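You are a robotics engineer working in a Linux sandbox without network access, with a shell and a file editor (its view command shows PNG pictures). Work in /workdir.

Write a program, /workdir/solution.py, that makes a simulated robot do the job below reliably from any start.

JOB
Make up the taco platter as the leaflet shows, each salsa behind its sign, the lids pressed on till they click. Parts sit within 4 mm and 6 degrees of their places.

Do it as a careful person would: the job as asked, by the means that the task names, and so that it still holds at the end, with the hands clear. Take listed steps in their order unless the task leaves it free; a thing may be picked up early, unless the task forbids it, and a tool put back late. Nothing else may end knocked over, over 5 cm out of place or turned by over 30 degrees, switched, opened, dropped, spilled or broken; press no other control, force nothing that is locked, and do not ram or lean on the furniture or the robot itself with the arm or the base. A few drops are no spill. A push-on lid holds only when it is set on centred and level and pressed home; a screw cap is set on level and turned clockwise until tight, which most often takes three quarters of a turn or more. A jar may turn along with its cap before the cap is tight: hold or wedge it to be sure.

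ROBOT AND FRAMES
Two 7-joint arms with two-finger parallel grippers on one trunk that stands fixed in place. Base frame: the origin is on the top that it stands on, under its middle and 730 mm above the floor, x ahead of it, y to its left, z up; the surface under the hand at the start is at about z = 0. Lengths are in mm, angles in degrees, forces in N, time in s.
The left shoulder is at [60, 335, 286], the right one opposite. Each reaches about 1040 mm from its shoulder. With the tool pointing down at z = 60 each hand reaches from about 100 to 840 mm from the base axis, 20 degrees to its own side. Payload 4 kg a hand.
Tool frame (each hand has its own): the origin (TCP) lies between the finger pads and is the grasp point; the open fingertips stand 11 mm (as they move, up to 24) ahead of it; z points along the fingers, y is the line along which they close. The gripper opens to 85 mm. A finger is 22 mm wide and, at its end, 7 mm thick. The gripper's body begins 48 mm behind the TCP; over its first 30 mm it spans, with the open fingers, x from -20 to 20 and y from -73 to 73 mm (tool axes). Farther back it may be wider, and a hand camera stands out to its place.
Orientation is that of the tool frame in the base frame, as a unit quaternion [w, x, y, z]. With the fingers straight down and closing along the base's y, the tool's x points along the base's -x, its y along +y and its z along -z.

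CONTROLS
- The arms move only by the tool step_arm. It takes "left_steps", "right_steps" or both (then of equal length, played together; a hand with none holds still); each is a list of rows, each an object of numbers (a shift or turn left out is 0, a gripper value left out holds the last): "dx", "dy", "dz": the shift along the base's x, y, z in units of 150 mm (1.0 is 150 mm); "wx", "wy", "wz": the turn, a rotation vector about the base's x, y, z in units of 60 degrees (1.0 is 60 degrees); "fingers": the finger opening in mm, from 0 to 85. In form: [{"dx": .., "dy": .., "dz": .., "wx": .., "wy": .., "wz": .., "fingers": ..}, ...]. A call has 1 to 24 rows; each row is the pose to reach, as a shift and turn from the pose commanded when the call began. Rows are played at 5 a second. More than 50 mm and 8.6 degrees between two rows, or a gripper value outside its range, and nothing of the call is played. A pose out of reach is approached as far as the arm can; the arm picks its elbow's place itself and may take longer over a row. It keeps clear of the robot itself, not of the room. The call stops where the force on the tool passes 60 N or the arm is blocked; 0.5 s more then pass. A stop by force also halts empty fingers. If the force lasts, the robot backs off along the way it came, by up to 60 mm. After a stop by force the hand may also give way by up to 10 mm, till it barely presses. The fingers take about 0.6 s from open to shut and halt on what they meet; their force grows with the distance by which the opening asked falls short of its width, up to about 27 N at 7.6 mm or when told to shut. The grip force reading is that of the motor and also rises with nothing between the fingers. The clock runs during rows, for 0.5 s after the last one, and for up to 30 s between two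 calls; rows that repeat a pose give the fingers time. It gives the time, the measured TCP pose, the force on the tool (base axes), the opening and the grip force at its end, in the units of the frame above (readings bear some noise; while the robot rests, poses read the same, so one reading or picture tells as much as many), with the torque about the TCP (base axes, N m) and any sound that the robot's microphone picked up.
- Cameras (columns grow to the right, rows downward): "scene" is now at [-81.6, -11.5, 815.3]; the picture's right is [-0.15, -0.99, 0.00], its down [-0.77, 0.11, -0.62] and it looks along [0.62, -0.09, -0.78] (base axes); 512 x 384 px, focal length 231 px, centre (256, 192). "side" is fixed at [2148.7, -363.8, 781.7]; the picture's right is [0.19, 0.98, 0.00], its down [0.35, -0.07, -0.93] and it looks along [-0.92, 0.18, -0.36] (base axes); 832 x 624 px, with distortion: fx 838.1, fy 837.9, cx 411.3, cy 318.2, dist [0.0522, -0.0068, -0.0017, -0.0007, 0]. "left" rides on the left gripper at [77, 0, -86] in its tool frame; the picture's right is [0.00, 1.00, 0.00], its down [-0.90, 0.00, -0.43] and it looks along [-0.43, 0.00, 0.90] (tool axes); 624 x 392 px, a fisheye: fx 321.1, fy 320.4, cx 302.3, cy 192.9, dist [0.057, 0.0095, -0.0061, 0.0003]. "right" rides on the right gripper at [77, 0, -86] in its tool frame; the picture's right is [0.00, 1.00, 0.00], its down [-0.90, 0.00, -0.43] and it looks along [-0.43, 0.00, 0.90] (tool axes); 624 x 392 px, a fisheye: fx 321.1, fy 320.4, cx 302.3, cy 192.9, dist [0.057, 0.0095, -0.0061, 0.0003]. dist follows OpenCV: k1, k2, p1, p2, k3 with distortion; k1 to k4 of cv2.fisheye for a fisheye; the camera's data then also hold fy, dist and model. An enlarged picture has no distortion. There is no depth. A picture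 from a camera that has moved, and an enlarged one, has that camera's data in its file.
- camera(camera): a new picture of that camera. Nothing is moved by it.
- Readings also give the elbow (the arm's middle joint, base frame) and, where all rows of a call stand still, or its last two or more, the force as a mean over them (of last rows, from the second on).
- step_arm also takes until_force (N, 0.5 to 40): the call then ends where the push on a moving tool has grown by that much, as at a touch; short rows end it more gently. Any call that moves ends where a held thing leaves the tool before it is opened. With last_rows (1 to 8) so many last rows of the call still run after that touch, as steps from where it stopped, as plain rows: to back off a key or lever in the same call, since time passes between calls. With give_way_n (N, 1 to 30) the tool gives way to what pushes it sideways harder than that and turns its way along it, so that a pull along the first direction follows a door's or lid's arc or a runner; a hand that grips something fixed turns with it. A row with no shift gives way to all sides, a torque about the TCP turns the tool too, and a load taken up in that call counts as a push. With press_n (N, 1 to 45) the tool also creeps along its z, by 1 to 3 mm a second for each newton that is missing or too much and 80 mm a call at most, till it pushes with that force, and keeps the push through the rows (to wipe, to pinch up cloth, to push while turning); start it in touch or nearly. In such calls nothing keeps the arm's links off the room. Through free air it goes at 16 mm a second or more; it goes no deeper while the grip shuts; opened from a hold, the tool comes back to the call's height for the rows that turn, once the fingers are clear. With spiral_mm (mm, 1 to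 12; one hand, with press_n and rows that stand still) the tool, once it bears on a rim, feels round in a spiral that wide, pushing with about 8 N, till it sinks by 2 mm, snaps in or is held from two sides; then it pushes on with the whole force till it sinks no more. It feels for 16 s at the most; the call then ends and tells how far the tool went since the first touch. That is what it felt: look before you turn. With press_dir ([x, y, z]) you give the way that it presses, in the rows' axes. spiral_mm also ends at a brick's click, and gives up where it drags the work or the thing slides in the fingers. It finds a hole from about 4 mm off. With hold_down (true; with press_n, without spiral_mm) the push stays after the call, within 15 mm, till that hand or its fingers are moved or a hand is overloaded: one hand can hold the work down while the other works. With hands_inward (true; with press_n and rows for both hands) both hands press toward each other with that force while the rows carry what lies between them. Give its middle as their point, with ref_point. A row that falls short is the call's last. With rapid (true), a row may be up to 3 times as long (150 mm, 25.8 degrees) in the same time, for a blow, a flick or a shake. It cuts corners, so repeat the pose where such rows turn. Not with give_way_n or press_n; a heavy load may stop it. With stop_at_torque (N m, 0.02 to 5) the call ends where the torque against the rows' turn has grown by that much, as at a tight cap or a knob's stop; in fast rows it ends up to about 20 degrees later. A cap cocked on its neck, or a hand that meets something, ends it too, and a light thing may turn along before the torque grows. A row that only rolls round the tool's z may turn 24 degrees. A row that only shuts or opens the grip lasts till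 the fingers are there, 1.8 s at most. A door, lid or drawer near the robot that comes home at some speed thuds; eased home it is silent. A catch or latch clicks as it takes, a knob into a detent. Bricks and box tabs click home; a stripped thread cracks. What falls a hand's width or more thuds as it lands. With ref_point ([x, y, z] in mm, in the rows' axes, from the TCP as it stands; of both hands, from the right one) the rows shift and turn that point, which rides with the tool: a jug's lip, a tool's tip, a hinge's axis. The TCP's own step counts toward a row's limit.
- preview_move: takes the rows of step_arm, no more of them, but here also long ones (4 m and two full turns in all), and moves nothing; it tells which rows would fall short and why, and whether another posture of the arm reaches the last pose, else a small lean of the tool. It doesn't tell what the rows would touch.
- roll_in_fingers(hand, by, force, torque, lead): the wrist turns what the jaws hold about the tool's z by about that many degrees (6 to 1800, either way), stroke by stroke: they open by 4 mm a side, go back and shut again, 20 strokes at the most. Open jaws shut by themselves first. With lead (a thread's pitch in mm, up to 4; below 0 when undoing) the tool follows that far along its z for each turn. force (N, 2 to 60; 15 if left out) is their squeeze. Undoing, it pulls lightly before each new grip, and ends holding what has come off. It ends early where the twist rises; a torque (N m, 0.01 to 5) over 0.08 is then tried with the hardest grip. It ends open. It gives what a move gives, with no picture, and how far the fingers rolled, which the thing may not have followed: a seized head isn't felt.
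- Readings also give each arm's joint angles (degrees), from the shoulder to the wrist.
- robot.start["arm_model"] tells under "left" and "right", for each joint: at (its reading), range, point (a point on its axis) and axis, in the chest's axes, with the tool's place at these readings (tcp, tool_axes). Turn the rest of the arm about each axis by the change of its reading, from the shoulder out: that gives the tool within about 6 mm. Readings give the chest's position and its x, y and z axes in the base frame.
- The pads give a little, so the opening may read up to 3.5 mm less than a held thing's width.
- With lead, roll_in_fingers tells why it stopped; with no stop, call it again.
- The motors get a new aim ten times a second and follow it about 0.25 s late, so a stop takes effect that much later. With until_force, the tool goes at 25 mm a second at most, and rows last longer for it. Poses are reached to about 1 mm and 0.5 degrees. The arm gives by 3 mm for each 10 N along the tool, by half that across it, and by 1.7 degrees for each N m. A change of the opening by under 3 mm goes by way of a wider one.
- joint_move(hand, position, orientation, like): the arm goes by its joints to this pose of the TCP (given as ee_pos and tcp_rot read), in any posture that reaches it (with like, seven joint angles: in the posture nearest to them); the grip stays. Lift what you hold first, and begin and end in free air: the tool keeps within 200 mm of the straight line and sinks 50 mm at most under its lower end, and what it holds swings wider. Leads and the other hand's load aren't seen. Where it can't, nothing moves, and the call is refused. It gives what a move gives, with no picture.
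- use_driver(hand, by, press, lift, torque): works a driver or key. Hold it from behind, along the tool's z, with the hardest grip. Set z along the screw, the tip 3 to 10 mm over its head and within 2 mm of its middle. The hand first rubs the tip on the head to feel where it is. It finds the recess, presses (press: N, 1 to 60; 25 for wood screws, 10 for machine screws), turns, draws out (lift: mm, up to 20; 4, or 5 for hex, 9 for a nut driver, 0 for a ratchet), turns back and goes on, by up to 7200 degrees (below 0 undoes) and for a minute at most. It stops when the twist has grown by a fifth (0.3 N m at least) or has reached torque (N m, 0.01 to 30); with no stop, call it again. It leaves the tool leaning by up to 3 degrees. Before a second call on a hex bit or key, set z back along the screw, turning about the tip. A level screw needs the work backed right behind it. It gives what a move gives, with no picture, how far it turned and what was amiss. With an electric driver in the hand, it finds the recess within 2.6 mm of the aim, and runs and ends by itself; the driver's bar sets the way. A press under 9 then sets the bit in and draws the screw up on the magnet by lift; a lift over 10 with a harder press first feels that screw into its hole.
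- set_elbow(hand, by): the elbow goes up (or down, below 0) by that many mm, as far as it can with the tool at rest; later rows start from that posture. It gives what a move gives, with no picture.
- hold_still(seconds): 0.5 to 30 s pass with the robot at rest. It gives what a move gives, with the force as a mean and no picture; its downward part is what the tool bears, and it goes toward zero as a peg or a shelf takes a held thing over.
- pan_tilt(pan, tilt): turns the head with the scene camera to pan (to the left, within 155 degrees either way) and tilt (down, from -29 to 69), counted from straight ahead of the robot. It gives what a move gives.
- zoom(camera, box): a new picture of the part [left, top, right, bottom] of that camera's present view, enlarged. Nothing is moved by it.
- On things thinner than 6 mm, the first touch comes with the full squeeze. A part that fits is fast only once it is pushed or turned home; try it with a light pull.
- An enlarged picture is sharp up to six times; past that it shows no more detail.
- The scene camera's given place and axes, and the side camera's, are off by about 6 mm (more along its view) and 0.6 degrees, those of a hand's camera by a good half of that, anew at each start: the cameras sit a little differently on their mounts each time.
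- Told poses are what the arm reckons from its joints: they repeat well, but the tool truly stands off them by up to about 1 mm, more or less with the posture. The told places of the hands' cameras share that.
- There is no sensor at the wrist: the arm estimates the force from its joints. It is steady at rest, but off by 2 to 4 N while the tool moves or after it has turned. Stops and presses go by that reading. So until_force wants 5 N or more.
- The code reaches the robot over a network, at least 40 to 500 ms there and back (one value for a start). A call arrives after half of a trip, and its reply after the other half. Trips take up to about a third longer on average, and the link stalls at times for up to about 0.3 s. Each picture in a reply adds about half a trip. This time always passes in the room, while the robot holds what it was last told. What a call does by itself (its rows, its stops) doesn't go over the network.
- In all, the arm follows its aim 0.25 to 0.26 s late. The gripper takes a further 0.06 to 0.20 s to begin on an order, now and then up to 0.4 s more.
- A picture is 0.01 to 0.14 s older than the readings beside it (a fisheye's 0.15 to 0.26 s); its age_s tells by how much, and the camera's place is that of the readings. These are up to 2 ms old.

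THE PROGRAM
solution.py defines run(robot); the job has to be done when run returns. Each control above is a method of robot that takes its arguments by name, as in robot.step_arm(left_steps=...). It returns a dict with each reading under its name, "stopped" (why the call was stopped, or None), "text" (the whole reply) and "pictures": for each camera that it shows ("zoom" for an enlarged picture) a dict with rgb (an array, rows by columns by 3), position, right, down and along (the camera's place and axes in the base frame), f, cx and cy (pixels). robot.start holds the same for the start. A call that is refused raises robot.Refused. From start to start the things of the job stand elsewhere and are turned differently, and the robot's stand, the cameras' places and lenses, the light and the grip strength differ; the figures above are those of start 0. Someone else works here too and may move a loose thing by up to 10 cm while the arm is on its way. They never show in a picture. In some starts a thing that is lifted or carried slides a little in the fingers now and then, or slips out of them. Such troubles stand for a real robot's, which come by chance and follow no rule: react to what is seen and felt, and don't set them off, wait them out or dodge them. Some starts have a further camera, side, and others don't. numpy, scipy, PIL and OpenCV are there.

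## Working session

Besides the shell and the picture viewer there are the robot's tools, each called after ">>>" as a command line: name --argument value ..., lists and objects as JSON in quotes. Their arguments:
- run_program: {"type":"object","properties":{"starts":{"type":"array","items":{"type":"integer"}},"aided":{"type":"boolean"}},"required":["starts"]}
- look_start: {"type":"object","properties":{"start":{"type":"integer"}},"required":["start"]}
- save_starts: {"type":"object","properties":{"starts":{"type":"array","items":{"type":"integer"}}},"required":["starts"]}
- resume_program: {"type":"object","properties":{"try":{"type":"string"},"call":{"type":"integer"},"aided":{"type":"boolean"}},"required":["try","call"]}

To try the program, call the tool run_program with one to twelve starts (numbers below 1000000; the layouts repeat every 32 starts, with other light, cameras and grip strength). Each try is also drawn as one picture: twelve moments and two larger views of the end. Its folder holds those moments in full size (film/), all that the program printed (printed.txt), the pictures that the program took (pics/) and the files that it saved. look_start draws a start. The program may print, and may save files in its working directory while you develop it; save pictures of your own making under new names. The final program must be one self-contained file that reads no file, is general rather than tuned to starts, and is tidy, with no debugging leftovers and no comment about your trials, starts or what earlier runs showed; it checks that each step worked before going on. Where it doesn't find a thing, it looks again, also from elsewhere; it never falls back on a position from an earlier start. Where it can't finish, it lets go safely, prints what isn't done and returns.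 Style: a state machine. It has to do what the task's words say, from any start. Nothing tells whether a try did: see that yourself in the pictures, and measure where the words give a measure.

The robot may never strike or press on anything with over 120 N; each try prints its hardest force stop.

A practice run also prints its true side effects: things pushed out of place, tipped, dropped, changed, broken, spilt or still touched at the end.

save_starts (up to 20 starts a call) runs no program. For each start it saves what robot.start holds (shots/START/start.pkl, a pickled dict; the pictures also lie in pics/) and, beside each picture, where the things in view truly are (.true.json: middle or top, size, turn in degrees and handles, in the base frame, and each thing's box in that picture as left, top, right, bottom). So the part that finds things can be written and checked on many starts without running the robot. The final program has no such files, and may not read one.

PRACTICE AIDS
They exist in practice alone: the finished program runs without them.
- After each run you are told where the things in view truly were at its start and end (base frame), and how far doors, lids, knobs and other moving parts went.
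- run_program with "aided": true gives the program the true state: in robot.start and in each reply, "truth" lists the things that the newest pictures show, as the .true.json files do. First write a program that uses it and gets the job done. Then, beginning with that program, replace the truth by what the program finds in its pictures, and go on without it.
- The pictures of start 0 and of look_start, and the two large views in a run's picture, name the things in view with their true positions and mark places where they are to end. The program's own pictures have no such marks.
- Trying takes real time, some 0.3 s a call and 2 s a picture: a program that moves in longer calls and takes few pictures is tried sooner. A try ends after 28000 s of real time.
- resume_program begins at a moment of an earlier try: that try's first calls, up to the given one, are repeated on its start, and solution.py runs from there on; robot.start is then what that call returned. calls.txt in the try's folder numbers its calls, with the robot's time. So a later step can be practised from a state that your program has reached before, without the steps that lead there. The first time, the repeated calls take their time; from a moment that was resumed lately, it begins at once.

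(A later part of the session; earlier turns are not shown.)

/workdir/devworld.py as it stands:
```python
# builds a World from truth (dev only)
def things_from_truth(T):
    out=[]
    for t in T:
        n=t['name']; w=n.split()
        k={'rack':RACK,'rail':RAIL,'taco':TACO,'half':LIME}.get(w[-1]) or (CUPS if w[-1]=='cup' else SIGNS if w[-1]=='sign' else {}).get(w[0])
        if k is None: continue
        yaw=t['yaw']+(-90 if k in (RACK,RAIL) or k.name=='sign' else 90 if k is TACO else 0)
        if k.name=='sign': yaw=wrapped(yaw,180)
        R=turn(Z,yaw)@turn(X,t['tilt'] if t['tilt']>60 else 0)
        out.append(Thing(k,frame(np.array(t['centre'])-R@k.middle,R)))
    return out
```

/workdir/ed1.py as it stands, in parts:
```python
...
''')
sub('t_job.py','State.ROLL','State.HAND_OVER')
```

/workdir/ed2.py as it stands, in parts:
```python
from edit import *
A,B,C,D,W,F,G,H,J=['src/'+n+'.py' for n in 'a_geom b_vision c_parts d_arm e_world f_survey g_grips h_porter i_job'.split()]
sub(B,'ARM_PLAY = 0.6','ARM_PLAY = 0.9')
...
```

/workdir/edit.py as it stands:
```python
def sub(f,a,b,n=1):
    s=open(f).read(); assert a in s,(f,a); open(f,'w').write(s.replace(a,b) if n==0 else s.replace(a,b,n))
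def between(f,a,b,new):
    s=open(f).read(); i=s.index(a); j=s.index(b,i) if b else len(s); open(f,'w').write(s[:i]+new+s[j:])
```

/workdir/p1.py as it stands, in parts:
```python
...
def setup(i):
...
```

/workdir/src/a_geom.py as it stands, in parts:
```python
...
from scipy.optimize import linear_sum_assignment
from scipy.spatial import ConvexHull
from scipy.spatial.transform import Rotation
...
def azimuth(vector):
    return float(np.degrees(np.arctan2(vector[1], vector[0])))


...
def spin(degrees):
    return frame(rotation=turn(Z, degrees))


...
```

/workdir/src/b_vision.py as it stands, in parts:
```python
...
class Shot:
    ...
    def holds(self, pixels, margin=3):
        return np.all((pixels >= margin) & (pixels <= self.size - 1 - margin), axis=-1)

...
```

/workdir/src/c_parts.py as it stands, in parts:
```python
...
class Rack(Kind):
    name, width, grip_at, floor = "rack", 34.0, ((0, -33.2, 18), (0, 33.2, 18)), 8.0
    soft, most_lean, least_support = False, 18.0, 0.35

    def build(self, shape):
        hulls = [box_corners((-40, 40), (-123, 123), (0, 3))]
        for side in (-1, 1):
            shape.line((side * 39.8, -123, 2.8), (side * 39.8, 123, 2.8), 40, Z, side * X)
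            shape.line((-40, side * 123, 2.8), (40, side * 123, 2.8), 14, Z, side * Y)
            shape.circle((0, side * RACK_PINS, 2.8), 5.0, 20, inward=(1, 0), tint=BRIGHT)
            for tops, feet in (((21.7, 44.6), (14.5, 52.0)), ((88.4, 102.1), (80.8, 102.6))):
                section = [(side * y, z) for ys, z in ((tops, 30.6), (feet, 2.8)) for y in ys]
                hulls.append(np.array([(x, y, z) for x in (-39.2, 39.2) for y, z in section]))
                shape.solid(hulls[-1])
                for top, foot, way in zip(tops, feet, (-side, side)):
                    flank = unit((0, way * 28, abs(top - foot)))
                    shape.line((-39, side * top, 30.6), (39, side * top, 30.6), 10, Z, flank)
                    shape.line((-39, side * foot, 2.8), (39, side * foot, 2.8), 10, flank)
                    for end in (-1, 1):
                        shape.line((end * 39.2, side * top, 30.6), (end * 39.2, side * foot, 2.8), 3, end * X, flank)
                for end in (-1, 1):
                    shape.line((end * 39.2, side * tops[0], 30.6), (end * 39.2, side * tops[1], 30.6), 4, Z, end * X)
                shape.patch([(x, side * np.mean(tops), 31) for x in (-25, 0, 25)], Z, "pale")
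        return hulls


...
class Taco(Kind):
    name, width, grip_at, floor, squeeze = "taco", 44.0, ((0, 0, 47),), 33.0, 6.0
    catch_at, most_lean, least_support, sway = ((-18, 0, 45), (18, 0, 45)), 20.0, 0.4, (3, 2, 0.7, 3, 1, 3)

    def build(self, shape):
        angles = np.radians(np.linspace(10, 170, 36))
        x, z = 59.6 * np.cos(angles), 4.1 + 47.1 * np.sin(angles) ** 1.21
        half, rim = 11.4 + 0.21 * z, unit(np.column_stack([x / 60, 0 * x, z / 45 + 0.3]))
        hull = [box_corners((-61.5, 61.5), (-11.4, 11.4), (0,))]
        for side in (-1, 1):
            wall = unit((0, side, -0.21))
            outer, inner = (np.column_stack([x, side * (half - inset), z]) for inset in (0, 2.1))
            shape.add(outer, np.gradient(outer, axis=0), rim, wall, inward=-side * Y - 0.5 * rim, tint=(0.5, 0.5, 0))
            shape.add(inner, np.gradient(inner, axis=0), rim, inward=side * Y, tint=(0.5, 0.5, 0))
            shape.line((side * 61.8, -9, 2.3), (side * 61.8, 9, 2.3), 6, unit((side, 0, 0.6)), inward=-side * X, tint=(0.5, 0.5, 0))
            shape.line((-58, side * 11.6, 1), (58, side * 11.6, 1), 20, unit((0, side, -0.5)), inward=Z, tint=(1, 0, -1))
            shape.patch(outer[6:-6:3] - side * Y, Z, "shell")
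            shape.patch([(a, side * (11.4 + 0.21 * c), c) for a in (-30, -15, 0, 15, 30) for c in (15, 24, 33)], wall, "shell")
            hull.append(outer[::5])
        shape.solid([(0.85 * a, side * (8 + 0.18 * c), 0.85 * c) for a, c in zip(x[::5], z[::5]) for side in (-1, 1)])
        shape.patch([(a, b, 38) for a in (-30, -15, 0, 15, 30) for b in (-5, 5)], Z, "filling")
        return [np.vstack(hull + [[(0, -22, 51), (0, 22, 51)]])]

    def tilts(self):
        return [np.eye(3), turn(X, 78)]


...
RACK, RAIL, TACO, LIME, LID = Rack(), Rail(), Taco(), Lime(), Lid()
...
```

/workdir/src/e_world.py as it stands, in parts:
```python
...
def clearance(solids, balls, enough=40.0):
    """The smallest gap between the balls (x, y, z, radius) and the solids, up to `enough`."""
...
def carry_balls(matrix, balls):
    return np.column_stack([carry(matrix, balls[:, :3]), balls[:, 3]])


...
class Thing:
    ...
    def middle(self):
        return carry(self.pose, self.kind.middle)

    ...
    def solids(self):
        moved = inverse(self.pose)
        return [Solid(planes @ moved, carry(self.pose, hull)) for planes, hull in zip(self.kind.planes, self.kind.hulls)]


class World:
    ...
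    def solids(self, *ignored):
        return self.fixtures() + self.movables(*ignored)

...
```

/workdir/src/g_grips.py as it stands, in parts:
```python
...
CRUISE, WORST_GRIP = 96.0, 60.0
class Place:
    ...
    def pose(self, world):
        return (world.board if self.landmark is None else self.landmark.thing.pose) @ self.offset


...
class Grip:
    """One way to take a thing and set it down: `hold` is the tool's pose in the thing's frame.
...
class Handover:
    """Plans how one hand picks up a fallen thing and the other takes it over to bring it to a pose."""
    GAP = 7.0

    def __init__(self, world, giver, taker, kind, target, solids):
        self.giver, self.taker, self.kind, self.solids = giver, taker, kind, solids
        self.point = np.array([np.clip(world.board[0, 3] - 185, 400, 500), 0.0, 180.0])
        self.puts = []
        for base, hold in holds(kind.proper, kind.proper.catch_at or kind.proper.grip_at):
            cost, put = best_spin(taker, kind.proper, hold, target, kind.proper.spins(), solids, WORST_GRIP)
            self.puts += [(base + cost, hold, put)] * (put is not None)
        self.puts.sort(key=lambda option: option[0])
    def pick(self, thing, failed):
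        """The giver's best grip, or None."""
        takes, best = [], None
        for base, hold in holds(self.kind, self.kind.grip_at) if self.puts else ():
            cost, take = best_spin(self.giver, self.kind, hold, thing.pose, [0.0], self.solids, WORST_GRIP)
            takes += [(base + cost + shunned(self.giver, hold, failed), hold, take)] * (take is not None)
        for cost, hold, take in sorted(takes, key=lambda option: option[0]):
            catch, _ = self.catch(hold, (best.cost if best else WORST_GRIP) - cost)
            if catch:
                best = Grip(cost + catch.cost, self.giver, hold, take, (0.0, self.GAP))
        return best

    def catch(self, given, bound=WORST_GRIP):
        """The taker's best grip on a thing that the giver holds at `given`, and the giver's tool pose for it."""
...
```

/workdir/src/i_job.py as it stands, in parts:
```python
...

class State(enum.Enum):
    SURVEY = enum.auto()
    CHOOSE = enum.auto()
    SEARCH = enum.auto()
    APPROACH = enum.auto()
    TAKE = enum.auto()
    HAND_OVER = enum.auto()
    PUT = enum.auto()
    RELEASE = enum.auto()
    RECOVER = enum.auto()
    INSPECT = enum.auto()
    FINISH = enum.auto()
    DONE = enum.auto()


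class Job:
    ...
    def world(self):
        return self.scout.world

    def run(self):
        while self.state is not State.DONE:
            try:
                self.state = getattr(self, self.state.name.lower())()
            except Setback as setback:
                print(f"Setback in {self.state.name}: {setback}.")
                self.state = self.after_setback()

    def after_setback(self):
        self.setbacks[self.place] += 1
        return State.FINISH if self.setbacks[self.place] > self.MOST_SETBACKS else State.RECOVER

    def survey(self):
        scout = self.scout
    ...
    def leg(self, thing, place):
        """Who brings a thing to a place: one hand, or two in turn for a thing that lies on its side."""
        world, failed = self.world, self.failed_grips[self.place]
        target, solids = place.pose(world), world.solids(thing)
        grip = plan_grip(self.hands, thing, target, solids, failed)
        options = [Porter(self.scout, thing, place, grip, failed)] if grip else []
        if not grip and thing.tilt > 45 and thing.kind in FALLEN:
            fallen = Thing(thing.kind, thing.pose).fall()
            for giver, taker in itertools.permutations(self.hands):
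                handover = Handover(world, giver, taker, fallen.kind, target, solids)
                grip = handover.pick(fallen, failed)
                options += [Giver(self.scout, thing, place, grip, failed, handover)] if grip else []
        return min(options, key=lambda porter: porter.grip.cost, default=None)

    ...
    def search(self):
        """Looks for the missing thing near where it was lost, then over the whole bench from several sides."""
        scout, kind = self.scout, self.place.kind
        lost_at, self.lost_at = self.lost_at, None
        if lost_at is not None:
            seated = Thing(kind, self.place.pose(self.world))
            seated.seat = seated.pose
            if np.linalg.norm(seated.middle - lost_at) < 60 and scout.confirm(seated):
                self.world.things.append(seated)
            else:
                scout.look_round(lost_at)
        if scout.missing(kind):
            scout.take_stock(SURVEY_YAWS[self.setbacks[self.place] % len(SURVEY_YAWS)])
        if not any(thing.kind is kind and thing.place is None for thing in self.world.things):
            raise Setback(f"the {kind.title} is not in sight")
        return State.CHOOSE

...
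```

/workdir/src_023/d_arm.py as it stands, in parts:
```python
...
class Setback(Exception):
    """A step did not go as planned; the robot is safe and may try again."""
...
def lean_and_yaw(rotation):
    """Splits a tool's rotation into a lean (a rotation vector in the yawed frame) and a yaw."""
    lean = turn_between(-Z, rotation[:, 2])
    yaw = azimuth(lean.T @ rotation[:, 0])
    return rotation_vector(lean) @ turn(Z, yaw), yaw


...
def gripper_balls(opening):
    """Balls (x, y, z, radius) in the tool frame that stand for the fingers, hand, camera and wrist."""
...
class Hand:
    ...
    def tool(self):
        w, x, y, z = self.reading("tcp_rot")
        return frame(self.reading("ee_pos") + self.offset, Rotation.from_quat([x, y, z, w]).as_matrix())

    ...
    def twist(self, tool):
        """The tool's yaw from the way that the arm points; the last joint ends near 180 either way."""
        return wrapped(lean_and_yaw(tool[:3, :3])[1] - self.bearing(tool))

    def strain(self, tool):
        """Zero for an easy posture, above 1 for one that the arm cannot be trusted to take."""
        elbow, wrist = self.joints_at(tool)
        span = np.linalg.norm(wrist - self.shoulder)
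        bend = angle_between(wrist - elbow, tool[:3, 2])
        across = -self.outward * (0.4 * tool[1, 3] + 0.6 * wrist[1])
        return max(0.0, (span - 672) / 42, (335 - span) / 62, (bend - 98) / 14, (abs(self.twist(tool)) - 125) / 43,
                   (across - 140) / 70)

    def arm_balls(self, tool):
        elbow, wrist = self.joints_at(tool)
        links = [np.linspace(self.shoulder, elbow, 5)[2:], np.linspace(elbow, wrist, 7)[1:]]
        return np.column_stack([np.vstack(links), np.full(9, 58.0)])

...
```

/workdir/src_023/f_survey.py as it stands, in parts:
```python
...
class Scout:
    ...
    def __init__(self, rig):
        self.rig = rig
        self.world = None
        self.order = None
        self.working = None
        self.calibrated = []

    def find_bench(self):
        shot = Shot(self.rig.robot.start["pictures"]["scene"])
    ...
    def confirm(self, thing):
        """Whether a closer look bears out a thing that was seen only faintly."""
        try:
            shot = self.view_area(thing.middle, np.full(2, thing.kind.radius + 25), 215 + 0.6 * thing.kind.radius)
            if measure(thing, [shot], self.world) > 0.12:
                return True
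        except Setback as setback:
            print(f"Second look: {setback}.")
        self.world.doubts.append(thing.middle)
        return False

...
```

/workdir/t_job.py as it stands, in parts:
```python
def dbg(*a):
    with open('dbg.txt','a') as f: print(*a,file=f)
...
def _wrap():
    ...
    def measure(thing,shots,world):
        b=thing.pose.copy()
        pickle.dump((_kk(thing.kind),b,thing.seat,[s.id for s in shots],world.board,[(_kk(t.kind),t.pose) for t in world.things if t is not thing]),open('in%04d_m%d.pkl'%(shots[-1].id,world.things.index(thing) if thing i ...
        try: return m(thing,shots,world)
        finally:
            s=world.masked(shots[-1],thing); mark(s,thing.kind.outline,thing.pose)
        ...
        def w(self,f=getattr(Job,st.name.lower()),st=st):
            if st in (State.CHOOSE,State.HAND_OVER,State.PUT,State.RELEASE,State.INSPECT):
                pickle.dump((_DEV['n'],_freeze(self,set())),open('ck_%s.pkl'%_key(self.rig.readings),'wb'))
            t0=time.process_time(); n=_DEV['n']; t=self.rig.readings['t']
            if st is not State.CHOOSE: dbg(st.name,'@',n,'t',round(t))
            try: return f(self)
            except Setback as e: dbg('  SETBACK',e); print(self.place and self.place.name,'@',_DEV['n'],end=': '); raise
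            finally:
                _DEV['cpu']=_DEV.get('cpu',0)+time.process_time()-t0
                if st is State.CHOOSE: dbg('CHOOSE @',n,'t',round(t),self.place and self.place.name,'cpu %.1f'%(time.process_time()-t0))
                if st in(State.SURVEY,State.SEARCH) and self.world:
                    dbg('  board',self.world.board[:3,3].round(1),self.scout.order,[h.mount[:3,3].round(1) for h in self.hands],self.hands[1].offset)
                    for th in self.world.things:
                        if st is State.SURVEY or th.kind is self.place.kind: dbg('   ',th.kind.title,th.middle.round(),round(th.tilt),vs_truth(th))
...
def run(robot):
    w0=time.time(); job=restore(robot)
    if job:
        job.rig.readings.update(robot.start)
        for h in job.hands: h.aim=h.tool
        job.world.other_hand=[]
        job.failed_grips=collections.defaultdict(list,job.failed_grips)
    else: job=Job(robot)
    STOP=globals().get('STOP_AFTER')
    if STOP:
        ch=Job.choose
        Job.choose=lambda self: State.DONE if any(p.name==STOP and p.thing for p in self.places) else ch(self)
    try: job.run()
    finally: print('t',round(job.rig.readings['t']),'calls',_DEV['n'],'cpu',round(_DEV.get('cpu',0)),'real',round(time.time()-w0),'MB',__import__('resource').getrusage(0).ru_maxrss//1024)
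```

View /workdir/view/a.png

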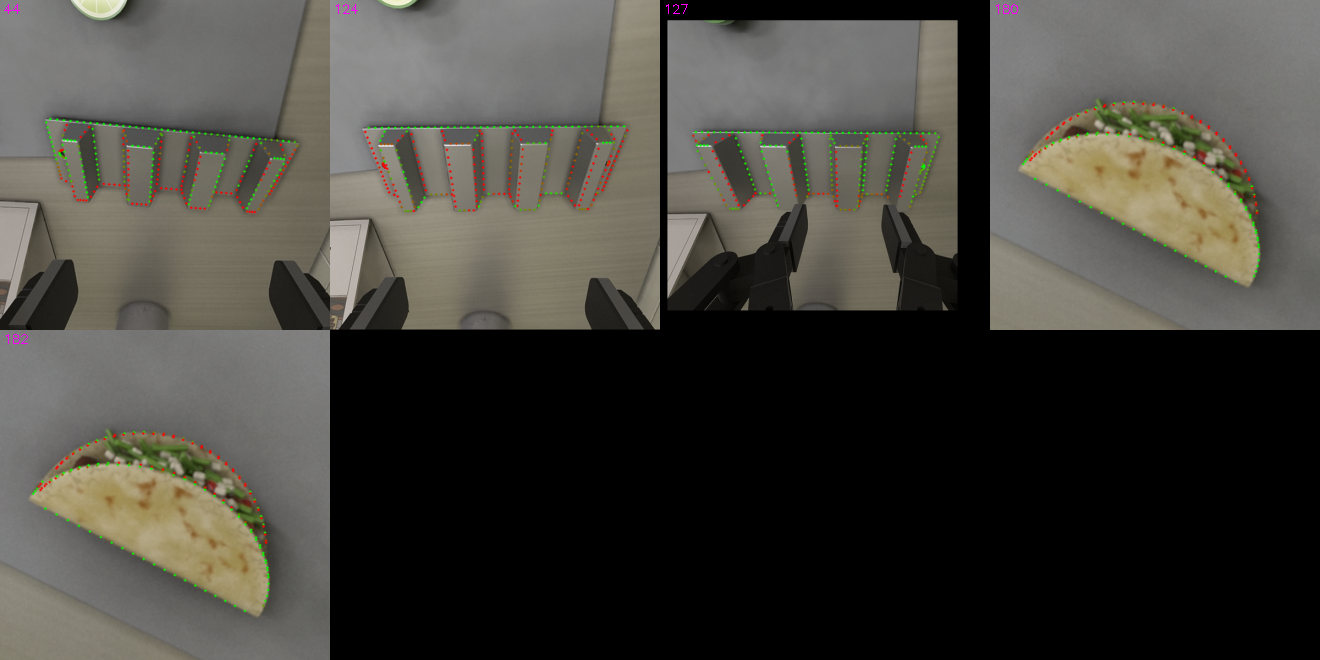

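```bash
cd /workdir; cat > ed3.py <<'E'
from edit import *
A,B,C,D,W,F,G,H,J=['src/'+n+'.py' for n in 'a_geom b_vision c_parts d_arm e_world f_survey g_grips h_porter i_job'.split()]
sub(C,'soft, most_lean, least_support = False, 18.0, 0.35','soft, most_lean, least_support = False, 18.0, 0.3')
sub(C,'(18, 0, 45)), 20.0, 0.4, (3, 2','(18, 0, 45)), 20.0, 0.37, (3, 2')
sub(D,'across = -self.outward * (0.4 * tool[1, 3] + 0.6 * wrist[1])','across = max(-self.outward * (0.4 * tool[1, 3] + 0.6 * wrist[1]), -self.outward * tool[1, 3] - 50)')
sub(F,'''        self.calibrated = []
''','''        self.calibrated = []
        self.misses = 0
''')
sub(F,'''        """Whether a closer look bears out a thing that was seen only faintly."""''','''        """Whether a closer look bears out a thing that was seen only faintly; each vain search lowers the bar."""''')
sub(F,'if measure(thing, [shot], self.world) > 0.12:','if measure(thing, [shot], self.world) > 0.12 - 0.04 * self.misses:')
sub(J,'''            raise Setback(f"the {kind.title} is not in sight")
        return State.CHOOSE''','''            scout.misses += 1
            raise Setback(f"the {kind.title} is not in sight")
        scout.misses = 0
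        return State.CHOOSE''')
sub(J,'if not grip and thing.tilt > 45','if thing.tilt > 45')
sub(G,'best = Grip(cost + catch.cost, self.giver','best = Grip(self.COST + cost + catch.cost, self.giver')
sub(G,'(best.cost if best else WORST_GRIP) - cost)\n','(best.cost if best else WORST_GRIP) - self.COST - cost)\n')
sub(G,'    GAP = 7.0\n','    GAP, COST = 7.0, 3.0\n')
sub(J,'''            except Setback as setback:
                print(f"Setback in {self.state.name}: {setback}.")''','''            except (Setback, *BAD_DATA) as setback:
                print(f"Setback in {self.state.name}: {setback}.")''')
sub(J,'''class State(enum.Enum):''','''# What the numerical routines raise on a picture or a pose that they can make nothing of.
BAD_DATA = (ValueError, IndexError, ArithmeticError, QhullError, cv2.error)


class State(enum.Enum):''')
sub(A,'from scipy.spatial import ConvexHull','from scipy.spatial import ConvexHull, QhullError')
sub(J,'''        self.setbacks[self.place] += 1
        return State.FINISH if''','''        self.setbacks[self.place] += 1
        if self.state is State.FINISH:
            return State.DONE
        return State.FINISH if''')
sub('t_job.py',"        job.world.other_hand=[]\n","        job.world.other_hand=[]; job.scout.misses=0\n")
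sub('t_job.py',"            except Setback as e: dbg(","            except BAD_DATA: dbg(__import__('traceback').format_exc()); print('BAD DATA'); raise\n            except Setback as e: dbg(")
E
python ed3.py; cat s4.py; python -c "import scipy; print(scipy.__version__)"; python s4.py runs/023_start{35,38,44,45,50,62} | tail -30; python p1.py 23 30 12 18 20 28 14
```

```text
from lk import *
from s1 import report
from devlib import truth
for R in sys.argv[1:]:
    ids=sorted(int(f.split('/')[-1][:-5]) for f in glob.glob(R+'/pics/*.look'))
    l=[l for l in open(R+'/dbg.txt') if l.startswith('  board')][0]
    w=World(frame([float(v) for v in l.split('[')[1].split(']')[0].split()])); w.leaflet=frame((-500,0,0),turn(Y,-30))
    S=[]; rest=[shot_of(R,i) for i in ids[8:22]]
    while rest[0].fisheye is not None: rest.pop(0)
    print(R); report(w,rest[:6],truth(int(R.split('start')[1])%32))
1.16.1
runs/023_start35
   rack 0.36 | rail 0.29 | taco 0.38 0.32 0.28 | lime 0.51 0.48 | lid 0.45 0.45 0.45 0.45 | rcup 0.45 | gcup 0.50 | ocup 0.26 | wcup 0.60 | rsign 0.52 | gsign 0.52 | osign 0.53 | wsign 0.54 (0.08@393,-45 0.00@337,-252) time 19
runs/023_start38
   rack 0.43 (0.12@415,-388 0.07@359,-510) | rail 0.21 | taco 0.33 0.33 0.23 | lime 0.53 0.43 | lid 0.44 0.38 0.37 0.28 | rcup 0.42 | gcup 0.34 | ocup 0.55 | wcup 0.59 (0.06@754,-224 0.05@754,-273) | rsign 0.23[ -0.   0. -12.] | gsign 0.38[ -2.  -2. -12.] (0.23@435,340) | osign 0.48 | wsign 0.39 (0.08@297,-45) time 20
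runs/023_start44
   rack 0.30 (0.05@568,442 0.03@611,443) | rail 0.18 | taco 0.56[3. 3. 8.] 0.17 0.13 | lime 0.48 0.35 | lid 0.45 0.45 0.45 0.45 | rcup 0.45 | gcup 0.45[-1. -2. -4.] | ocup 0.18[2. 1. 4.] | wcup 0.59 (0.04@753,-168 0.04@753,-128) | rsign 0.33 | gsign 0.50 (0.06@430,439) | osign 0.49 | wsign 0.55 (0.07@314,213 0.03@381,216) time 18
runs/023_start45
   rack 0.33 | rail 0.23 | taco 0.57[1. 2. 6.] 0.32 0.24 | lime 0.51 0.46 | lid 0.45 0.44 0.44 0.44 | rcup 0.38[-2. -0. -6.] | gcup 0.15 | ocup 0.56 | wcup WRONG0.07[20. 10.  7.] | rsign 0.50 | gsign 0.52 | osign 0.51 | wsign 0.54 (0.06@349,34 0.06@318,80) time 19
runs/023_start50
   rack 0.23 | rail 0.16 | taco 0.50 0.41 0.30 | lime 0.51 0.45 | lid 0.44 0.44 0.44 0.44 | rcup 0.36 | gcup 0.34 | ocup 0.21[ 4. -4.  6.] | wcup 0.57 (0.08@753,357 0.06@753,-180) | rsign 0.33 | gsign 0.32 (0.24@432,391) | osign 0.52 | wsign 0.52 (0.08@213,171 0.08@304,187) time 20
runs/023_start62
   rack 0.50 (0.15@480,-383) | rail 0.31 | taco 0.48 0.38 0.27 | lime 0.51 0.51 | lid 0.45 0.44 0.44 0.44 | rcup 0.35 | gcup 0.50 | ocup 0.25[ 3. -2.  5.] | wcup 0.60 (0.10@496,-514 0.09@469,-514) | rsign 0.53 | gsign 0.51 | osign 0.54 | wsign 0.54 (0.19@362,-46 0.13@612,358) time 19
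23 [ 665. -125.] taco:NONE sig:L26/3>[ 99. 111.] sig:L26/5>[ 99. 111.] 9
30 [ 665. -125.] cup:L-5/8H(3 l11 tw-63/-12) sig:L26/3>[ 99. 111.] sig:L26/5>[ 99. 111.] 8
12 [615.  25.] tac:R-5/14H(8 l-5 tw139/-4) cup:L-5/6H(2 l16 tw122/-12) 10
18 [615. -25.] cup:L-5/6H(2 l16 tw122/-12) 10
20 [626.  74.]  6
28 [715. -75.] lid:L26/8 sig:L37/7>[99. 37.] sig:L42/19 5
14 [ 665. -125.] sig:L26/4>[ 99. 111.] sig:L26/5>[ 99. 111.] 6
```

```bash
cd /workdir; cat > p2.py <<'E'
from p1 import *
job,w=setup(23)
for t in w.things:
    if t.kind in (TACO,RACK,LIME): print(t.kind.name,t.middle.round(),round(t.tilt),round(azimuth(t.pose[:3,0])))
print(w.board[:3,3])
t=min([t for t in w.things if t.kind is TACO],key=lambda t:t.middle[1]); h=job.hands[1]
S=w.solids(t)
for base,hold in holds(TACO,TACO.grip_at):
    for d in (0,180):
        tool=t.pose@spin(d)@hold; b=carry_balls(tool,gripper_balls(51))
        c=[(round(clearance([s],b),1),k) for k,s in enumerate(S)]
        print(round(-lean_and_yaw(hold[:3,:3])[0][1]),d,'strain %.2f'%h.strain(tool),min(c),round(clearance(S,h.arm_balls(tool)),1),end=' | ')
    print()
E
python p2.py; ls shots/23/pics
```

```text
rack [ 392. -466.   26.] 0 120
taco [ 710. -613.   34.] 0 -117
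taco [ 705. -445.   38.] 0 180
taco [ 705. -365.   38.] 0 180
lime [ 577. -599.   16.] 0 47
lime [ 612. -524.   24.] 0 -88
[ 665. -125.   28.]
0 0 strain 0.99 (-22.8, 4) 25.0 | 0 180 strain 0.99 (33.7, 1) 25.0 | 
-5 0 strain 0.96 (-31.3, 4) 0.3 | -5 180 strain 1.05 (33.8, 1) 27.2 | 
5 0 strain 1.05 (-13.7, 4) 27.2 | 5 180 strain 0.96 (12.2, 4) 0.3 | 
-10 0 strain 0.94 (-39.3, 4) -24.4 | -10 180 strain 1.12 (33.8, 1) 22.9 | 
10 0 strain 1.12 (-4.1, 4) 22.9 | 10 180 strain 0.94 (-12.5, 4) -24.4 | 
-15 0 strain 0.95 (-46.7, 4) -48.8 | -15 180 strain 1.21 (33.9, 1) 16.6 | 
15 0 strain 1.21 (6.1, 4) 16.6 | 15 180 strain 0.95 (-36.9, 4) -48.8 | 
-20 0 strain 0.97 (-60.9, 4) -72.7 | -20 180 strain 1.32 (33.9, 1) 7.6 | 
20 0 strain 1.32 (16.7, 4) 7.6 | 20 180 strain 0.97 (-60.9, 4) -72.7 | 
000_left.json
000_left.png
000_left.true.json
000_right.json
000_right.png
000_right.true.json
000_scene.json
000_scene.png
000_scene.true.json
000_side.json
000_side.png
000_side.true.json
```

```bash
cd /workdir; python - <<'E'
from edit import *
sub('src/d_arm.py','''        return max(0.0, (span - 672) / 42, (335 - span) / 62, (bend - 98) / 14, (abs(self.twist(tool)) - 125) / 43,
                   (across - 140) / 70)''','''        stretch = np.interp(span, (0, 335, 672, 710, 728, 1148), (5.4, 0, 0, 0.9, 1, 11))
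        return max(stretch, (bend - 98) / 14, (abs(self.twist(tool)) - 125) / 43, (across - 140) / 70)''')
E
python p1.py 23 3 28 13 26; python build.py harness.py t_job.py; rm -rf runs/00* runs/01* runs/02[0-2]* runs/024*
```

```text
23 [ 665. -125.] taco:NONE sig:L26/3>[ 99. 111.] sig:L-37/15 10
3 [715. -75.] lid:L26/8 sig:L37/7>[99. 37.] sig:L37/14 7
28 [715. -75.] lid:L26/8 sig:L37/7>[99. 37.] sig:L37/15 7
13 [665. -25.] tac:R10/15H(5 l-10 tw-6/19) sig:L42/10 sig:L-32/9 6
26 [665. -25.] tac:R15/12H(5 l-10 tw-6/24) sig:L42/10 sig:L-32/9 6
2474 lines
```

>>> run_program --starts '[55,67,76,46,60,48]' --aided true

```text
start 55: the program ran to its end; ended at 650 s after 334 calls; force stops 0; side effects: none; picture: runs/029_start55/film.png
truly, at the start (base frame, mm): serving board middle [665.0, -125.0, 28.0], turned 90.0 degrees; steel taco rack middle [392.0, -466.0, 26.0], turned -150.0 degrees; black salsa rail middle [480.0, -125.0, 19.0], turned 90.0 degrees; beef taco middle [710.0, -614.0, 34.0], turned 153.0 degrees; beef taco middle [705.0, -445.0, 38.0], turned 90.0 degrees; beef taco middle [705.0, -365.0, 38.0], turned 90.0 degrees; lime half middle [576.0, -599.0, 16.0], turned 47.0 degrees; lime half middle [612.0, -524.0, 24.0], turned -88.0 degrees; red salsa cup middle [643.0, 120.0, 33.0], turned 173.0 degrees; red salsa sign middle [650.0, 290.0, 34.0], turned 90.0 degrees; green salsa cup middle [790.0, 352.0, 27.0], turned -48.0 degrees; green salsa sign middle [500.0, 290.0, 34.0], turned 90.0 degrees; orange salsa cup middle [666.0, 384.0, 21.0], turned 67.0 degrees; orange salsa sign middle [725.0, 290.0, 34.0], turned 90.0 degrees; white salsa cup middle [538.0, 376.0, 21.0], turned 152.0 degrees; white salsa sign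 middle [575.0, 290.0, 34.0], turned 90.0 degrees
truly, at the end (base frame, mm): serving board middle [665.0, -125.0, 28.0], turned 90.0 degrees; steel taco rack middle [617.0, -167.0, 44.0], turned -90.0 degrees; black salsa rail middle [718.0, -125.0, 35.0], turned 90.0 degrees; beef taco middle [710.0, -614.0, 34.0], turned 153.0 degrees; beef taco middle [616.0, -167.0, 57.0], turned 90.0 degrees; beef taco middle [617.0, -100.0, 57.0], turned 90.0 degrees; lime half middle [576.0, -599.0, 16.0], turned 47.0 degrees; lime half middle [612.0, -524.0, 24.0], turned -88.0 degrees; red salsa cup middle [643.0, 120.0, 33.0], turned 173.0 degrees; red salsa sign middle [650.0, 290.0, 34.0], turned 90.0 degrees; green salsa cup middle [790.0, 352.0, 27.0], turned -48.0 degrees; green salsa sign middle [500.0, 290.0, 34.0], turned 90.0 degrees; orange salsa cup middle [666.0, 384.0, 21.0], turned 67.0 degrees; orange salsa sign middle [725.0, 290.0, 34.0], turned 90.0 degrees; white salsa cup middle [538.0, 376.0, 21.0], turned 152.0 degrees; white salsa sign middle [575.0, 290.0, 34.0], turned 90.0 degrees
rack @ 69: Setback in TAKE: the right arm was stopped (stopped in row 8 (right hand): the held thing left the tool; the commanded pose is now the measured one).
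rail @ 106: Setback in TAKE: the right arm was stopped (stopped in row 8 (right hand): the held thing left the tool; the commanded pose is now the measured one).
taco 2 @ 170: Setback in PUT: the right arm was stopped (stopped in row 8 (right hand): the held thing left the tool; the commanded pose is now the measured one).
taco 3 @ 200: Setback in CHOOSE: no hand can bring the taco to its place.
taco 3 @ 215: Setback in CHOOSE: no hand can bring the taco to its place.
taco 3 @ 230: Setback in CHOOSE: no hand can bring the taco to its place.
taco 3 @ 244: Setback in CHOOSE: no hand can bring the taco to its place.
taco 3 @ 259: Setback in CHOOSE: no hand can bring the taco to its place.
taco 3 @ 274: Setback in CHOOSE: no hand can bring the taco to its place.
taco 3 @ 288: Setback in CHOOSE: no hand can bring the taco to its place.
taco 3 @ 303: Setback in CHOOSE: no hand can bring the taco to its place.
taco 3 @ 318: Setback in CHOOSE: no hand can bring the taco to its place.
taco 3 @ 332: Setback in CHOOSE: no hand can bring the taco to its place.
Not done: taco 3, lime 1, lime 2, red cup, green cup, orange cup, white cup, lid of the red cup, lid of the green cup, lid of the orange cup, lid of the white cup, red sign, green sign, orange sign, white sign.
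t 650 calls 334 cpu 117 real 952 MB 346

start 67: the program ran to its end; ended at 716 s after 471 calls; force stops 0; side effects: none; picture: runs/029_start67/film.png
truly, at the start (base frame, mm): serving board middle [715.0, -75.0, 28.0], turned 90.0 degrees; steel taco rack middle [447.0, -408.0, 26.0], turned 139.0 degrees; black salsa rail middle [530.0, -75.0, 19.0], turned 90.0 degrees; beef taco middle [740.0, -524.0, 38.0], turned -72.0 degrees; beef taco middle [755.0, -395.0, 38.0], turned 90.0 degrees; beef taco middle [755.0, -315.0, 38.0], turned 90.0 degrees; lime half middle [613.0, -518.0, 24.0], turned 151.0 degrees; lime half middle [654.0, -372.0, 24.0], turned -100.0 degrees; red salsa cup middle [827.0, 338.0, 33.0], turned -146.0 degrees; red salsa sign middle [700.0, 340.0, 34.0], turned 90.0 degrees; green salsa cup middle [827.0, 149.0, 33.0], turned -60.0 degrees; green salsa sign middle [550.0, 340.0, 34.0], turned 90.0 degrees; orange salsa cup middle [781.0, 426.0, 21.0], turned -91.0 degrees; orange salsa sign middle [775.0, 340.0, 34.0], turned 90.0 degrees; white salsa cup middle [735.0, 248.0, 33.0], turned 160.0 degrees; white salsa sign middle [625.0, 340.0, 34.0], turned 90.0 degrees
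truly, at the end (base frame, mm): serving board middle [715.0, -75.0, 28.0], turned 90.0 degrees; steel taco rack middle [667.0, -117.0, 44.0], turned 90.0 degrees; black salsa rail middle [768.0, -74.0, 35.0], turned 90.0 degrees; beef taco middle [668.0, -184.0, 57.0], turned -90.0 degrees; beef taco middle [667.0, -117.0, 57.0], turned 90.0 degrees; beef taco middle [667.0, -51.0, 57.0], turned 90.0 degrees; lime half middle [635.0, 54.0, 40.0], turned -164.0 degrees; lime half middle [696.0, 53.0, 40.0], turned -71.0 degrees; red salsa cup middle [768.0, -186.0, 49.0], turned -176.0 degrees; red salsa sign middle [815.0, -186.0, 50.0], turned 90.0 degrees; green salsa cup middle [768.0, -110.0, 49.0], turned -75.0 degrees; green salsa sign middle [815.0, -112.0, 50.0], turned 90.0 degrees; orange salsa cup middle [768.0, -37.0, 49.0], turned 179.0 degrees; orange salsa sign middle [813.0, -39.0, 50.0], turned 90.0 degrees; white salsa cup middle [767.0, 36.0, 49.0], turned 144.0 degrees; white salsa sign middle [814.0, 36.0, 50.0], turned 90.0 degrees
The platter is made up.
t 716 calls 471 cpu 66 real 1171 MB 346

start 76: the program ran to its end; ended at 886 s after 517 calls; force stops 0; side effects: none; picture: runs/029_start76/film.png
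truly, at the start (base frame, mm): serving board middle [615.0, 25.0, 28.0], turned 90.0 degrees; steel taco rack middle [357.0, -253.0, 27.0], turned 4.0 degrees; black salsa rail middle [430.0, 25.0, 19.0], turned 90.0 degrees; beef taco middle [644.0, -481.0, 16.0], turned -103.0 degrees; beef taco middle [655.0, -295.0, 38.0], turned 90.0 degrees; beef taco middle [655.0, -215.0, 38.0], turned 90.0 degrees; lime half middle [460.0, -373.0, 24.0], turned -178.0 degrees; lime half middle [539.0, -371.0, 24.0], turned 96.0 degrees; red salsa cup middle [605.0, 260.0, 33.0], turned 90.0 degrees; red salsa sign middle [600.0, 440.0, 34.0], turned 90.0 degrees; green salsa cup middle [722.0, 290.0, 33.0], turned 142.0 degrees; green salsa sign middle [450.0, 440.0, 34.0], turned 90.0 degrees; orange salsa cup middle [332.0, 482.0, 24.0], turned -89.0 degrees; orange salsa sign middle [675.0, 440.0, 34.0], turned 90.0 degrees; white salsa cup middle [618.0, 533.0, 21.0], turned 131.0 degrees; white salsa sign middle [525.0, 440.0, 34.0], turned 90.0 degrees
truly, at the end (base frame, mm): serving board middle [615.0, 25.0, 28.0], turned 90.0 degrees; steel taco rack middle [567.0, -17.0, 44.0], turned -90.0 degrees; black salsa rail middle [667.0, 25.0, 35.0], turned 90.0 degrees; beef taco middle [569.0, -84.0, 57.0], turned -90.0 degrees; beef taco middle [567.0, -17.0, 57.0], turned 90.0 degrees; beef taco middle [567.0, 49.0, 57.0], turned 90.0 degrees; lime half middle [535.0, 153.0, 40.0], turned -133.0 degrees; lime half middle [597.0, 153.0, 40.0], turned 141.0 degrees; red salsa cup middle [668.0, -86.0, 49.0], turned 75.0 degrees; red salsa sign middle [715.0, -86.0, 50.0], turned 90.0 degrees; green salsa cup middle [668.0, -13.0, 49.0], turned 114.0 degrees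; green salsa sign middle [715.0, -12.0, 50.0], turned 90.0 degrees; orange salsa cup middle [668.0, 62.0, 49.0], turned 19.0 degrees; orange salsa sign middle [715.0, 61.0, 50.0], turned 90.0 degrees; white salsa cup middle [666.0, 137.0, 49.0], turned 161.0 degrees; white salsa sign middle [714.0, 136.0, 50.0], turned 90.0 degrees
The platter is made up.
t 886 calls 517 cpu 72 real 1326 MB 350

start 46: the program ran to its end; ended at 670 s after 335 calls; force stops 0; side effects: none; picture: runs/029_start46/film.png
truly, at the start (base frame, mm): serving board middle [665.0, -125.0, 28.0], turned 90.0 degrees; steel taco rack middle [454.0, -549.0, 28.0], turned 116.0 degrees; black salsa rail middle [480.0, -125.0, 19.0], turned 90.0 degrees; beef taco middle [705.0, -525.0, 38.0], turned 90.0 degrees; beef taco middle [705.0, -445.0, 38.0], turned 90.0 degrees; beef taco middle [705.0, -365.0, 38.0], turned 90.0 degrees; lime half middle [612.0, -599.0, 16.0], turned -3.0 degrees; lime half middle [599.0, -521.0, 24.0], turned -10.0 degrees; red salsa cup middle [540.0, 381.0, 21.0], turned -175.0 degrees; red salsa sign middle [650.0, 290.0, 34.0], turned 90.0 degrees; green salsa cup middle [708.0, 390.0, 21.0], turned 172.0 degrees; green salsa sign middle [500.0, 290.0, 34.0], turned 90.0 degrees; orange salsa cup middle [779.0, 283.0, 33.0], turned 102.0 degrees; orange salsa sign middle [725.0, 290.0, 34.0], turned 90.0 degrees; white salsa cup middle [702.0, 195.0, 33.0], turned -90.0 degrees; white salsa sign middle [575.0, 290.0, 34.0], turned 90.0 degrees
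truly, at the end (base frame, mm): serving board middle [665.0, -125.0, 28.0], turned 90.0 degrees; steel taco rack middle [617.0, -167.0, 44.0], turned 90.0 degrees; black salsa rail middle [718.0, -124.0, 35.0], turned 90.0 degrees; beef taco middle [617.0, -233.0, 57.0], turned 90.0 degrees; beef taco middle [616.0, -167.0, 57.0], turned 90.0 degrees; beef taco middle [617.0, -100.0, 57.0], turned 90.0 degrees; lime half middle [612.0, -599.0, 16.0], turned -2.0 degrees; lime half middle [647.0, 3.0, 40.0], turned 35.0 degrees; red salsa cup middle [540.0, 381.0, 21.0], turned -175.0 degrees; red salsa sign middle [650.0, 290.0, 34.0], turned 90.0 degrees; green salsa cup middle [708.0, 390.0, 21.0], turned 172.0 degrees; green salsa sign middle [500.0, 290.0, 34.0], turned 90.0 degrees; orange salsa cup middle [779.0, 283.0, 33.0], turned 102.0 degrees; orange salsa sign middle [725.0, 290.0, 34.0], turned 90.0 degrees; white salsa cup middle [702.0, 195.0, 33.0], turned -90.0 degrees; white salsa sign middle [575.0, 290.0, 34.0], turned 90.0 degrees
lime 2 @ 194: Setback in APPROACH: the lime cannot be gripped as planned.
lime 2 @ 203: Setback in APPROACH: the lime cannot be gripped as planned.
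lime 2 @ 223: Setback in SEARCH: the lime is not in sight.
lime 2 @ 239: Setback in SEARCH: the lime is not in sight.
lime 2 @ 263: Setback in CHOOSE: no hand can bring the lime to its place.
lime 2 @ 277: Setback in CHOOSE: no hand can bring the lime to its place.
lime 2 @ 291: Setback in CHOOSE: no hand can bring the lime to its place.
lime 2 @ 305: Setback in CHOOSE: no hand can bring the lime to its place.
lime 2 @ 319: Setback in CHOOSE: no hand can bring the lime to its place.
lime 2 @ 333: Setback in CHOOSE: no hand can bring the lime to its place.
Not done: lime 2, red cup, green cup, orange cup, white cup, lid of the red cup, lid of the green cup, lid of the orange cup, lid of the white cup, red sign, green sign, orange sign, white sign.
t 670 calls 335 cpu 148 real 1001 MB 345

start 60: the program ran to its end; ended at 945 s after 505 calls; force stops 0; side effects: none; picture: runs/029_start60/film.png
truly, at the start (base frame, mm): serving board middle [715.0, -75.0, 28.0], turned 90.0 degrees; steel taco rack middle [439.0, -372.0, 25.0], turned 173.0 degrees; black salsa rail middle [530.0, -75.0, 19.0], turned 90.0 degrees; beef taco middle [755.0, -475.0, 38.0], turned 90.0 degrees; beef taco middle [755.0, -395.0, 38.0], turned 90.0 degrees; beef taco middle [755.0, -315.0, 38.0], turned 90.0 degrees; lime half middle [650.0, -570.0, 12.0], turned -153.0 degrees; lime half middle [495.0, -491.0, 24.0], turned 68.0 degrees; red salsa cup middle [647.0, 432.0, 21.0], turned -180.0 degrees; red salsa sign middle [700.0, 340.0, 34.0], turned 90.0 degrees; green salsa cup middle [719.0, 436.0, 21.0], turned -10.0 degrees; green salsa sign middle [550.0, 340.0, 34.0], turned 90.0 degrees; orange salsa cup middle [699.0, 177.0, 33.0], turned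 73.0 degrees; orange salsa sign middle [775.0, 340.0, 34.0], turned 90.0 degrees; white salsa cup middle [791.0, 189.0, 33.0], turned 121.0 degrees; white salsa sign middle [625.0, 340.0, 34.0], turned 90.0 degrees
truly, at the end (base frame, mm): serving board middle [715.0, -75.0, 28.0], turned 90.0 degrees; steel taco rack middle [667.0, -116.0, 44.0], turned 90.0 degrees; black salsa rail middle [767.0, -75.0, 35.0], turned 90.0 degrees; beef taco middle [667.0, -182.0, 57.0], turned 90.0 degrees; beef taco middle [667.0, -116.0, 57.0], turned 90.0 degrees; beef taco middle [668.0, -49.0, 57.0], turned 90.0 degrees; lime half middle [635.0, 53.0, 40.0], turned -32.0 degrees; lime half middle [696.0, 53.0, 40.0], turned 113.0 degrees; red salsa cup middle [767.0, -187.0, 49.0], turned 121.0 degrees; red salsa sign middle [815.0, -186.0, 50.0], turned 90.0 degrees; green salsa cup middle [767.0, -111.0, 49.0], turned -100.0 degrees; green salsa sign middle [815.0, -111.0, 50.0], turned 90.0 degrees; orange salsa cup middle [768.0, -37.0, 49.0], turned 58.0 degrees; orange salsa sign middle [815.0, -38.0, 50.0], turned 90.0 degrees; white salsa cup middle [768.0, 37.0, 49.0], turned 107.0 degrees; white salsa sign middle [814.0, 36.0, 50.0], turned 90.0 degrees
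The green sign is off its place and is set anew.
The platter is made up.
t 945 calls 505 cpu 68 real 1325 MB 346

start 48: the program ran to its end; ended at 1084 s after 537 calls; force stops 0; side effects: none; picture: runs/029_start48/film.png
truly, at the start (base frame, mm): serving board middle [565.0, -25.0, 28.0], turned 90.0 degrees; steel taco rack middle [304.0, -365.0, 26.0], turned 175.0 degrees; black salsa rail middle [380.0, -25.0, 19.0], turned 90.0 degrees; beef taco middle [619.0, -521.0, 16.0], turned -87.0 degrees; beef taco middle [605.0, -345.0, 38.0], turned 90.0 degrees; beef taco middle [605.0, -265.0, 38.0], turned 90.0 degrees; lime half middle [471.0, -246.0, 24.0], turned -101.0 degrees; lime half middle [308.0, -276.0, 15.0], turned -6.0 degrees; red salsa cup middle [555.0, 210.0, 33.0], turned 90.0 degrees; red salsa sign middle [550.0, 390.0, 34.0], turned 90.0 degrees; green salsa cup middle [654.0, 201.0, 33.0], turned -178.0 degrees; green salsa sign middle [400.0, 390.0, 34.0], turned 90.0 degrees; orange salsa cup middle [555.0, 298.0, 33.0], turned 90.0 degrees; orange salsa sign middle [625.0, 390.0, 34.0], turned 90.0 degrees; white salsa cup middle [672.0, 403.0, 33.0], turned 107.0 degrees; white salsa sign middle [475.0, 390.0, 34.0], turned 90.0 degrees
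truly, at the end (base frame, mm): serving board middle [565.0, -25.0, 28.0], turned 90.0 degrees; steel taco rack middle [518.0, -67.0, 44.0], turned 90.0 degrees; black salsa rail middle [617.0, -24.0, 35.0], turned 90.0 degrees; beef taco middle [517.0, -133.0, 57.0], turned 90.0 degrees; beef taco middle [518.0, -67.0, 57.0], turned 90.0 degrees; beef taco middle [517.0, -1.0, 57.0], turned 90.0 degrees; lime half middle [547.0, 103.0, 40.0], turned -72.0 degrees; lime half middle [485.0, 103.0, 40.0], turned -51.0 degrees; red salsa cup middle [618.0, -136.0, 49.0], turned 60.0 degrees; red salsa sign middle [665.0, -135.0, 50.0], turned 90.0 degrees; green salsa cup middle [617.0, -61.0, 49.0], turned 166.0 degrees; green salsa sign middle [665.0, -62.0, 50.0], turned -90.0 degrees; orange salsa cup middle [617.0, 13.0, 49.0], turned 46.0 degrees; orange salsa sign middle [665.0, 13.0, 50.0], turned 90.0 degrees; white salsa cup middle [616.0, 87.0, 49.0], turned 77.0 degrees; white salsa sign middle [664.0, 86.0, 50.0], turned 90.0 degrees
orange cup @ 257: Setback in TAKE: the orange cup is not between the fingers.
The red sign is off its place and is set anew.
The red sign is off its place and is set anew.
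The green sign is off its place and is set anew.
The platter is made up.
t 1084 calls 537 cpu 72 real 1533 MB 349
```

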